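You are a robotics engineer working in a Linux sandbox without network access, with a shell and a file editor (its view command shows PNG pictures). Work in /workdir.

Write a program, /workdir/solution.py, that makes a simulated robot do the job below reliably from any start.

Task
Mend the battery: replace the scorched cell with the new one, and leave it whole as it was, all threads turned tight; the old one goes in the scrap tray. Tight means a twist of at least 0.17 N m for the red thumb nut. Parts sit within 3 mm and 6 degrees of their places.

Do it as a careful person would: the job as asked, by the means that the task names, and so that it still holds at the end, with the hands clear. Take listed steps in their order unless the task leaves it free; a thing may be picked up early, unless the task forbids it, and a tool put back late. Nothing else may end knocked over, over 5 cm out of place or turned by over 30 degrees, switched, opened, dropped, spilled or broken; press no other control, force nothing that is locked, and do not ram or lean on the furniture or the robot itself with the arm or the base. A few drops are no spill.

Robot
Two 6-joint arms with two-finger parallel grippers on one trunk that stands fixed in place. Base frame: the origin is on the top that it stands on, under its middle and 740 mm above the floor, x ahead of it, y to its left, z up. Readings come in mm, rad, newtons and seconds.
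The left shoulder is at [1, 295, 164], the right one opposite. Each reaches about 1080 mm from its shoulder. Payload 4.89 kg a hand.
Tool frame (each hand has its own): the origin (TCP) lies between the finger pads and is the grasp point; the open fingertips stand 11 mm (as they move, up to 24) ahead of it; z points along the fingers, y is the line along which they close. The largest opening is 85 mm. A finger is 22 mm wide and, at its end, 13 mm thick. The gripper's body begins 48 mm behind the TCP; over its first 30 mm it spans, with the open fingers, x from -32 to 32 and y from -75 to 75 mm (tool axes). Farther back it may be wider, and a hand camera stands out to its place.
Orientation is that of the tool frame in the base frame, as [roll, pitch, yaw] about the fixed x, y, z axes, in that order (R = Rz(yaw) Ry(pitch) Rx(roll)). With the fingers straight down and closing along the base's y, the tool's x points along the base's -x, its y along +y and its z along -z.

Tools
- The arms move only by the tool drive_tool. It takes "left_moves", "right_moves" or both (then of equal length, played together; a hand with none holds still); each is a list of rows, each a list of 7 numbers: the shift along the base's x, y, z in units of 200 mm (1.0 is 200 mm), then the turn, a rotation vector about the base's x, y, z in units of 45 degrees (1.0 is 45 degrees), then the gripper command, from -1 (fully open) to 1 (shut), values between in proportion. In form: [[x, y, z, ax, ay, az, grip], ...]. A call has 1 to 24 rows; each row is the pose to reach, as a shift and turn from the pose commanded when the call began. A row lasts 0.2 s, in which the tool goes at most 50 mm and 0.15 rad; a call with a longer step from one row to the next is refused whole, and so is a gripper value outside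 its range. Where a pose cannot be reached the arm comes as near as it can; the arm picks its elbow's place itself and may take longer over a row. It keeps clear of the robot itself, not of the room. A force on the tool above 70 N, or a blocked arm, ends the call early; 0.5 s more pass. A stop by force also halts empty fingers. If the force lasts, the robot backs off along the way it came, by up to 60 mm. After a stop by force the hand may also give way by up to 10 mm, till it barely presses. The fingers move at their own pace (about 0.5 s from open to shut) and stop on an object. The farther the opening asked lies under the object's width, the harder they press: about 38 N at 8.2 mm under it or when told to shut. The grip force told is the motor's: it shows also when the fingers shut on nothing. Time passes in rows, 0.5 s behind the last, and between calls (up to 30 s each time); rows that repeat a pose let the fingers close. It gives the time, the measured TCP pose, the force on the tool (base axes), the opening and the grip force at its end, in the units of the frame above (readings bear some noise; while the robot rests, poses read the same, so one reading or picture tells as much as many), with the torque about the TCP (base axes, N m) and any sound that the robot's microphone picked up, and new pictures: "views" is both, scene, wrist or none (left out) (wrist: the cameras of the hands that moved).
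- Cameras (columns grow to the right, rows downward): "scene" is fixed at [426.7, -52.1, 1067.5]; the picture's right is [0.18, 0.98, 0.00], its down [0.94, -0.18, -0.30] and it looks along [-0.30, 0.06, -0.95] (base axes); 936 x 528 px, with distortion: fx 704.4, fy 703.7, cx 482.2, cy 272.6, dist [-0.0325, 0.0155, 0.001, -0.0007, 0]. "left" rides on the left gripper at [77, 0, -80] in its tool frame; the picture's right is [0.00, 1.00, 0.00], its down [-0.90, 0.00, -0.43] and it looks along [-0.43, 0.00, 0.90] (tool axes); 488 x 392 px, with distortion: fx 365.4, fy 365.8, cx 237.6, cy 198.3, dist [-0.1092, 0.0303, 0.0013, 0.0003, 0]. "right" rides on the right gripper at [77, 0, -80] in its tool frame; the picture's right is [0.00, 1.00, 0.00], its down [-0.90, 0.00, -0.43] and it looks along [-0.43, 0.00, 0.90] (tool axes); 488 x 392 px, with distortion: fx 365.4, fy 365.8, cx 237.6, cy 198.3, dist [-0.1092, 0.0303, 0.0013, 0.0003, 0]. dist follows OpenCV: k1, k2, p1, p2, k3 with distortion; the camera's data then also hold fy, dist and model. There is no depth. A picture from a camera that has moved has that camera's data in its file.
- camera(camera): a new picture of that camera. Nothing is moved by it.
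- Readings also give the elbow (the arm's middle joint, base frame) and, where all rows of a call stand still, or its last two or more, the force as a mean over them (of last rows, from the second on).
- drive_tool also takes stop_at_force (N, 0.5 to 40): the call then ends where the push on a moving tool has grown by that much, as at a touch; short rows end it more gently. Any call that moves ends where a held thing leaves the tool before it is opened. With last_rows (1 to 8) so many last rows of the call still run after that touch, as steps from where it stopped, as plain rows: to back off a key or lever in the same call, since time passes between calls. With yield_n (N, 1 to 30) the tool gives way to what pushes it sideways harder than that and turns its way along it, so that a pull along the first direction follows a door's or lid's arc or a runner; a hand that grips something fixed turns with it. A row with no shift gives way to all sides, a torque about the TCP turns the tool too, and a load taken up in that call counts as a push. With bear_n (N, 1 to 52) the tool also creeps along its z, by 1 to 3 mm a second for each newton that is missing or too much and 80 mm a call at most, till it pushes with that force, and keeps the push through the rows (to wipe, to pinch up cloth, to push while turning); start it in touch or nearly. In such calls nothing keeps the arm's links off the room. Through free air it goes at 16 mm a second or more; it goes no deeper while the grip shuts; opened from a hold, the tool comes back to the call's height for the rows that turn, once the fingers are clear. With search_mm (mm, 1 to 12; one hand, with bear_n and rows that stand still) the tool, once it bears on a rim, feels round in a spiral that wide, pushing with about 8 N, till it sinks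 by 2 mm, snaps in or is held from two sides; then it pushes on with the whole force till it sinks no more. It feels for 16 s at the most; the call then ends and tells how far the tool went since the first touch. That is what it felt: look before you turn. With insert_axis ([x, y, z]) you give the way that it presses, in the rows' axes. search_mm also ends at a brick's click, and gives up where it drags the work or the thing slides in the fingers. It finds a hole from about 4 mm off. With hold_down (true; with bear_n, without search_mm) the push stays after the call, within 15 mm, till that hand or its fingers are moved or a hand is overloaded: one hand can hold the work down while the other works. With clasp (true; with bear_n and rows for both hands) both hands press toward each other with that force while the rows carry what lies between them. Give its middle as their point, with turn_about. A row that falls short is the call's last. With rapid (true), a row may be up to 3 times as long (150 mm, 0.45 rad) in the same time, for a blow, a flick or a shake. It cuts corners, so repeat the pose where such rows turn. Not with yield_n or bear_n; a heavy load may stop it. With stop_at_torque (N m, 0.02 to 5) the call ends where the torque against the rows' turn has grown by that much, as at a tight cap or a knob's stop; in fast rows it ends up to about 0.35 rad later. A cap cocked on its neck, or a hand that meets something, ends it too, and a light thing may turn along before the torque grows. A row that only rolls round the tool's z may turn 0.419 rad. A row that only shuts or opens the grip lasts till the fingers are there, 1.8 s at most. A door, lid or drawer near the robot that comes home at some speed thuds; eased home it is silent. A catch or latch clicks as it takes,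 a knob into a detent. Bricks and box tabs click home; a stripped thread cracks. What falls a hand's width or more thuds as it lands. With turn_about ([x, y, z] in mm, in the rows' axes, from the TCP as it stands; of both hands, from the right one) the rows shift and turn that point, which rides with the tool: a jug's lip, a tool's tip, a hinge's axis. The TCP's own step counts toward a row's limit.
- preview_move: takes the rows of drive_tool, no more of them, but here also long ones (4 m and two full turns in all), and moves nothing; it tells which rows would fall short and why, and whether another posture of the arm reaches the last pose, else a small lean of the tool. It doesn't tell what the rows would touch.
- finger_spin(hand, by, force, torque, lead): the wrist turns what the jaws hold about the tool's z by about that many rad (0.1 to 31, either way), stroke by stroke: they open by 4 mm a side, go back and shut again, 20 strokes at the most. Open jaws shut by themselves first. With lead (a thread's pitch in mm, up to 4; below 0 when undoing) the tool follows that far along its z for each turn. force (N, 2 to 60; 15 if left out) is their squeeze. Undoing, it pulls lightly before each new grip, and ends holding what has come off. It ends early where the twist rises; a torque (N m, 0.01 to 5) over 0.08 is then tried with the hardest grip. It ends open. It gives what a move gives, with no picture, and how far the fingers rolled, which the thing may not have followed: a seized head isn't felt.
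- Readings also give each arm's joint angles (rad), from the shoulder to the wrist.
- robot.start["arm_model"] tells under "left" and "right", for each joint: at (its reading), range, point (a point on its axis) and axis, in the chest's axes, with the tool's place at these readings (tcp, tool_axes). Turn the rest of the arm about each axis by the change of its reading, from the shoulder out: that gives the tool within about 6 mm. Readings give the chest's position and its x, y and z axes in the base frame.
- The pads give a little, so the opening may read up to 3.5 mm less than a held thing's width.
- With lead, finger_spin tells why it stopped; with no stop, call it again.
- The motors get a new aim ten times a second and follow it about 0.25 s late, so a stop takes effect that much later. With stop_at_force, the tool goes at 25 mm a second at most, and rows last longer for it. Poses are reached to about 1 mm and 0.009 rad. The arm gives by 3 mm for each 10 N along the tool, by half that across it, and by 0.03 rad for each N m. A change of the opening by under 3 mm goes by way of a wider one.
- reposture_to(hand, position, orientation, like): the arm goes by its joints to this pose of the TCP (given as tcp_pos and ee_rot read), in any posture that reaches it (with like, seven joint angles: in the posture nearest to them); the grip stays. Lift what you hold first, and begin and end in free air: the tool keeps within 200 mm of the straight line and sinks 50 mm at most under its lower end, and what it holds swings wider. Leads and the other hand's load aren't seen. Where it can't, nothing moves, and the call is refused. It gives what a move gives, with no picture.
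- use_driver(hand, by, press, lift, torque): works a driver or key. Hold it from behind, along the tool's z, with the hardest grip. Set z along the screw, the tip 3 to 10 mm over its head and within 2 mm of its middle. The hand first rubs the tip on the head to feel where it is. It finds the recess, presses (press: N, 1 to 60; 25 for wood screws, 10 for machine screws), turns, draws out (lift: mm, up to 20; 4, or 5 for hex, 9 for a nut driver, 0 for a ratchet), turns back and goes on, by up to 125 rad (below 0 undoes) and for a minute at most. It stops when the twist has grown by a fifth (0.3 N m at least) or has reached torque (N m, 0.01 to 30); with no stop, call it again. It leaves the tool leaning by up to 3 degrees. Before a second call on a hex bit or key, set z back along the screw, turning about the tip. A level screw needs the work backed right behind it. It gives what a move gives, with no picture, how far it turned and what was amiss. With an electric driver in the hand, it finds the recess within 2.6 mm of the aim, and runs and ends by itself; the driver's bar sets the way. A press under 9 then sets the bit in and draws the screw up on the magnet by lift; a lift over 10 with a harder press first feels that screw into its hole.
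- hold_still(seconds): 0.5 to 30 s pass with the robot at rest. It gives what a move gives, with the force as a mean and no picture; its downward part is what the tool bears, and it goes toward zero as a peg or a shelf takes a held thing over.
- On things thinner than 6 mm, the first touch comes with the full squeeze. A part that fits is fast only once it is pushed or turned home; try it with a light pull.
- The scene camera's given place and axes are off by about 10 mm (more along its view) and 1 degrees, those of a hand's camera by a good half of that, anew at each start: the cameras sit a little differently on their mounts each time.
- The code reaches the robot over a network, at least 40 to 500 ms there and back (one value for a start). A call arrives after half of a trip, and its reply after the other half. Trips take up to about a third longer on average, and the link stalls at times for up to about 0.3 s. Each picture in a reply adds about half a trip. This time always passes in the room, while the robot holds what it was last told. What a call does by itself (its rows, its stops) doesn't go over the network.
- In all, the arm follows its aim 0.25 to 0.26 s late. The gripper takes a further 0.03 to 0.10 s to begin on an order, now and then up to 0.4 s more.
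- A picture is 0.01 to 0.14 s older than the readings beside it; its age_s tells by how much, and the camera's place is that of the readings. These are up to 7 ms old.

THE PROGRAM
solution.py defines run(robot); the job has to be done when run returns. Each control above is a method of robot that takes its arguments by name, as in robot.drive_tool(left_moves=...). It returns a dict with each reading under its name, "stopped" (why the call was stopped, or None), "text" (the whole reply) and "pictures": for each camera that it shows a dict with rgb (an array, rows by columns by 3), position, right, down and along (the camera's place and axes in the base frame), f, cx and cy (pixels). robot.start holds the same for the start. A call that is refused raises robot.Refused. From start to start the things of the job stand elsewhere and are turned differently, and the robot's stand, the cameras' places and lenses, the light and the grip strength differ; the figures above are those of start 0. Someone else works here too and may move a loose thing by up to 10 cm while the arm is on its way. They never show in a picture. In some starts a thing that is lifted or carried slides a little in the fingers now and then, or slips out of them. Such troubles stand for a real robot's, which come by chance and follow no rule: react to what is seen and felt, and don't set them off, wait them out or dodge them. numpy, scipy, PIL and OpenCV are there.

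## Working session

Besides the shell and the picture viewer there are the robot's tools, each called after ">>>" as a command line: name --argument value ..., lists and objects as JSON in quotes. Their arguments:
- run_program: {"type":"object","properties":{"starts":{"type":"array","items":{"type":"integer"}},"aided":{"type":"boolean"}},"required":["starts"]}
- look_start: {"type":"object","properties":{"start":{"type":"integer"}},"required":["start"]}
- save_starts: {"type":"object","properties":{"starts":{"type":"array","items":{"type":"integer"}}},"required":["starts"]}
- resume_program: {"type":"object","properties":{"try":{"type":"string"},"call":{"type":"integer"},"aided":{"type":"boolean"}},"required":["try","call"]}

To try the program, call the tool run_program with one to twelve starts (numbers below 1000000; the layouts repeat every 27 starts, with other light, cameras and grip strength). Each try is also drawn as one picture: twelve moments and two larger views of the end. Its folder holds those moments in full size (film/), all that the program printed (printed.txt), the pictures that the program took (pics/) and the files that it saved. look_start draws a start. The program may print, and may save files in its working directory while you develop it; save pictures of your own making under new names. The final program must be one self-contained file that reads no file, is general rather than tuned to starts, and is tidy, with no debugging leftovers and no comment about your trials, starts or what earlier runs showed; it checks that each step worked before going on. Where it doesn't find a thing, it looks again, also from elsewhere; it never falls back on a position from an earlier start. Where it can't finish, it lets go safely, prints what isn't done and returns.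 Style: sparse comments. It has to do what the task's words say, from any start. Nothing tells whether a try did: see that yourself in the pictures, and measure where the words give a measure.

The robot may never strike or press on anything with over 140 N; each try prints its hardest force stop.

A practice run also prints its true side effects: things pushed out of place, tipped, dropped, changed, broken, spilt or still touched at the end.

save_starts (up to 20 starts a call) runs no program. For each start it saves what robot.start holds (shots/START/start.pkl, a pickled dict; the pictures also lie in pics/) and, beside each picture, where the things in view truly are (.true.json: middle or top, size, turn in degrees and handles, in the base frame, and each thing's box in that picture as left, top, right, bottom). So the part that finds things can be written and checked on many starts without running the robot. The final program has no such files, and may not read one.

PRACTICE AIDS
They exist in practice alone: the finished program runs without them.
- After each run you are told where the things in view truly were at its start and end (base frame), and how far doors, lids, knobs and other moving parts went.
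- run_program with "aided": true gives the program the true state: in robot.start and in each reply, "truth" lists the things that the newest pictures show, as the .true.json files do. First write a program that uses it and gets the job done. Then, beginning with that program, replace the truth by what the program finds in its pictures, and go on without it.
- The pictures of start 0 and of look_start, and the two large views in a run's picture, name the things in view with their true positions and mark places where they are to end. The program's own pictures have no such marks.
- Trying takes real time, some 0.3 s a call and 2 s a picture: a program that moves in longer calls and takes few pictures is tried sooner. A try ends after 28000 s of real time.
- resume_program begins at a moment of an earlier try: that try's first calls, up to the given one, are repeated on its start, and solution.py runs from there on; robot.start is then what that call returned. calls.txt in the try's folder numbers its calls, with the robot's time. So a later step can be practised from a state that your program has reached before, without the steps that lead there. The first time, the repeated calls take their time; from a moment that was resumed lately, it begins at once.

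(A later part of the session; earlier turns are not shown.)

View /workdir/v/sheet_27022.png

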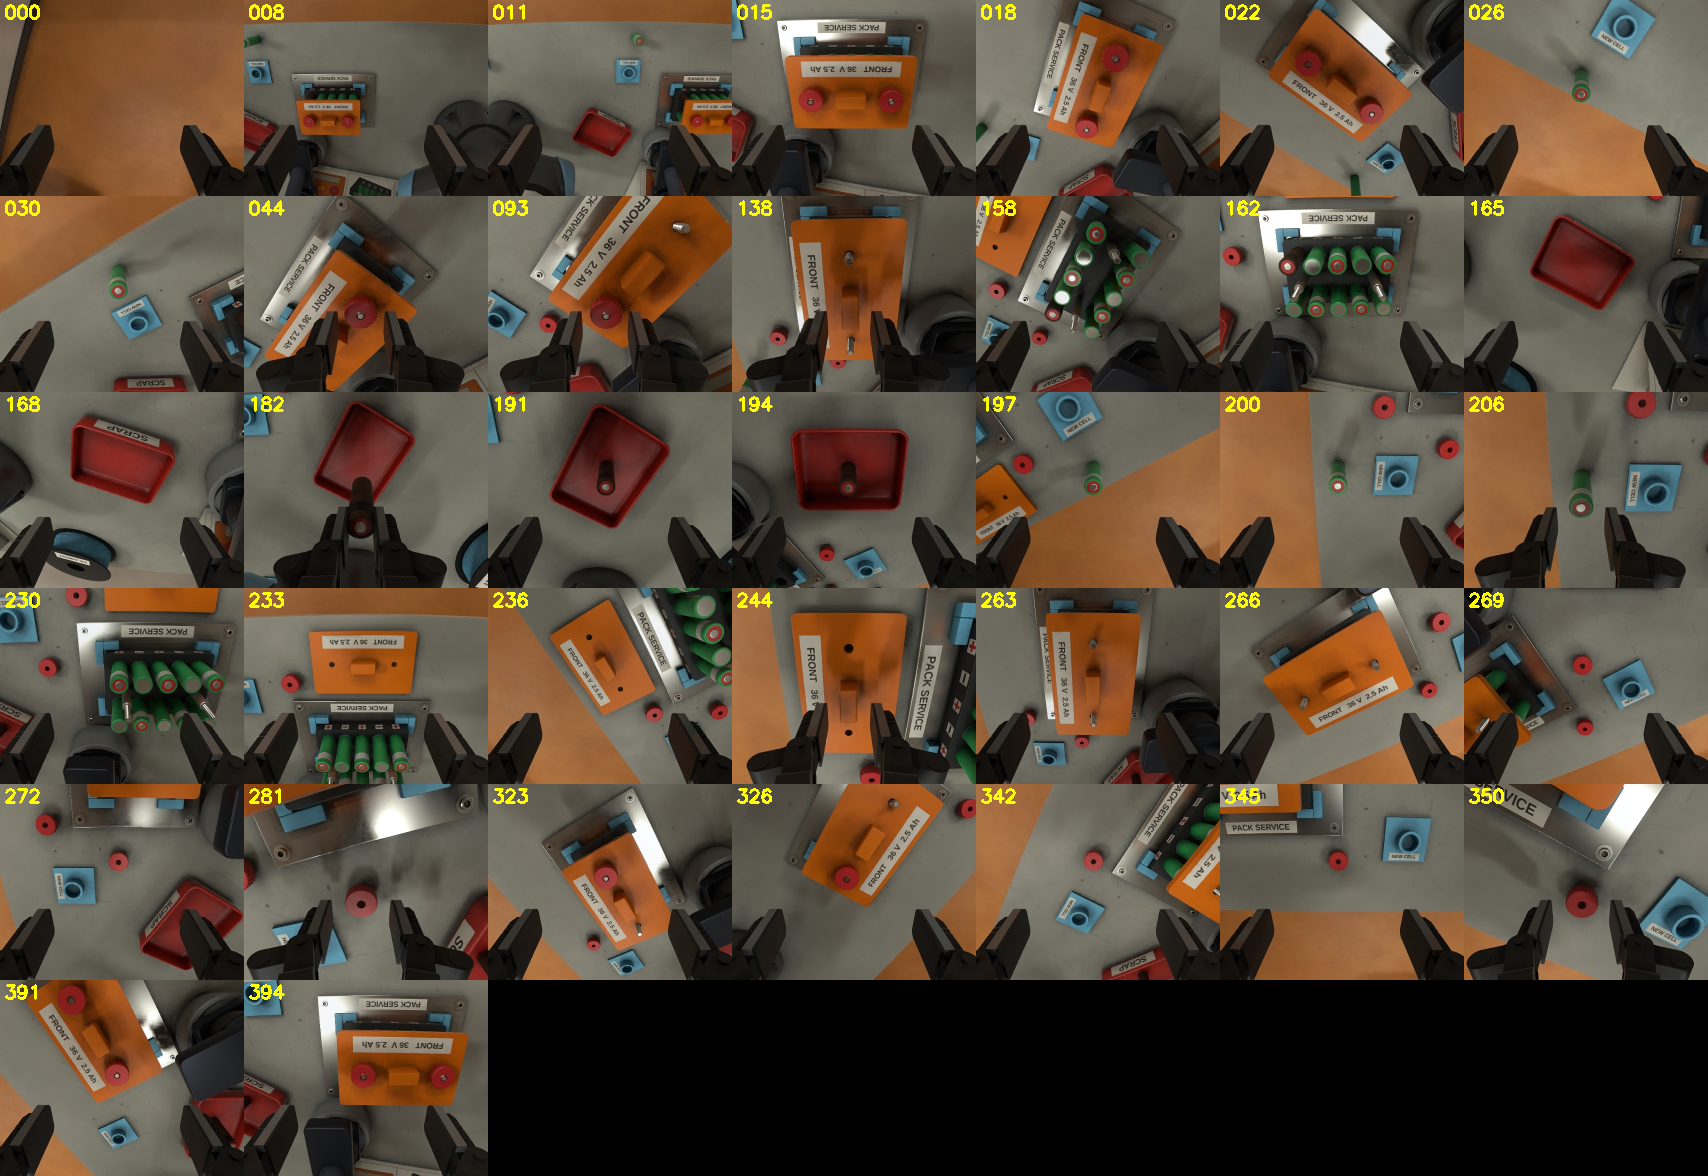

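View /workdir/v/sheet_27007.png

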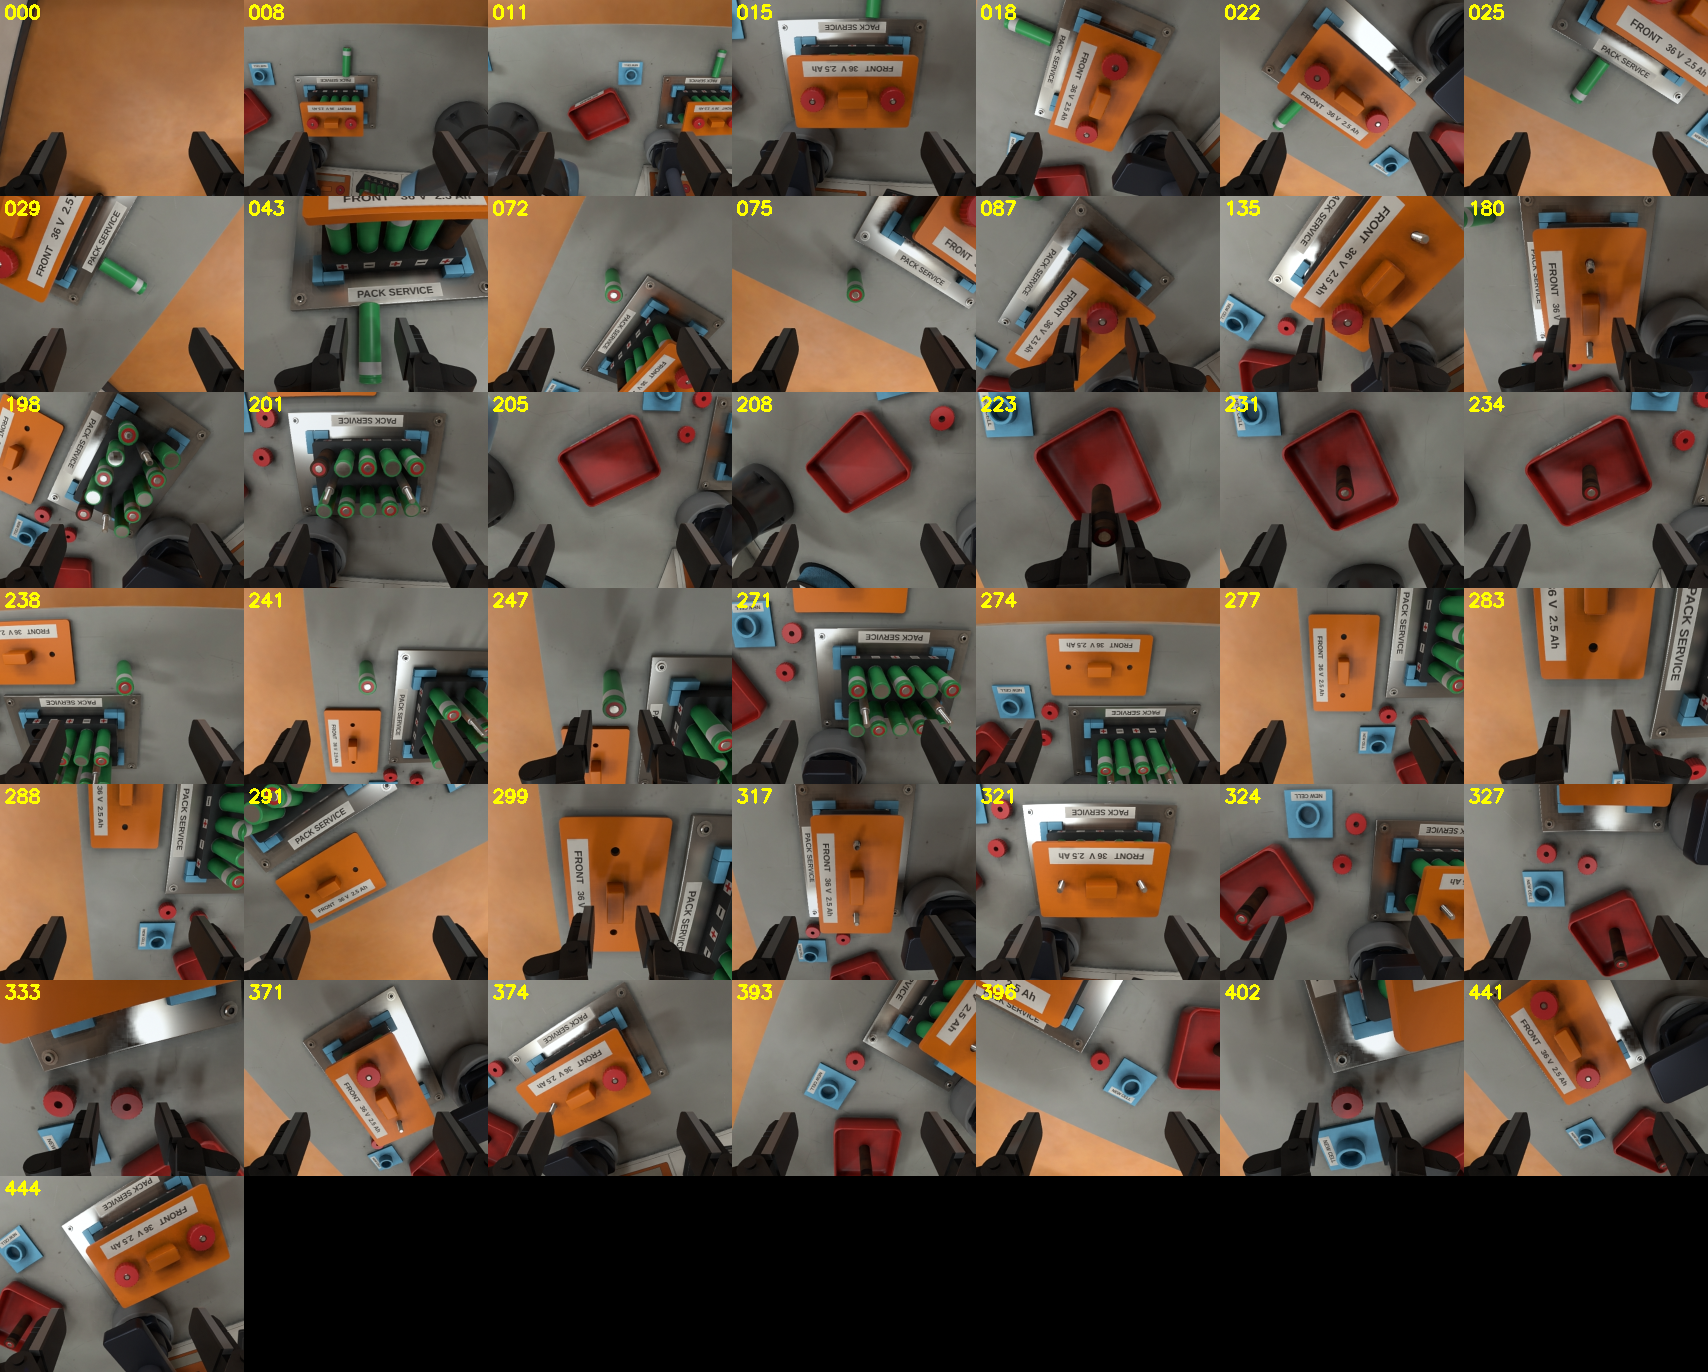

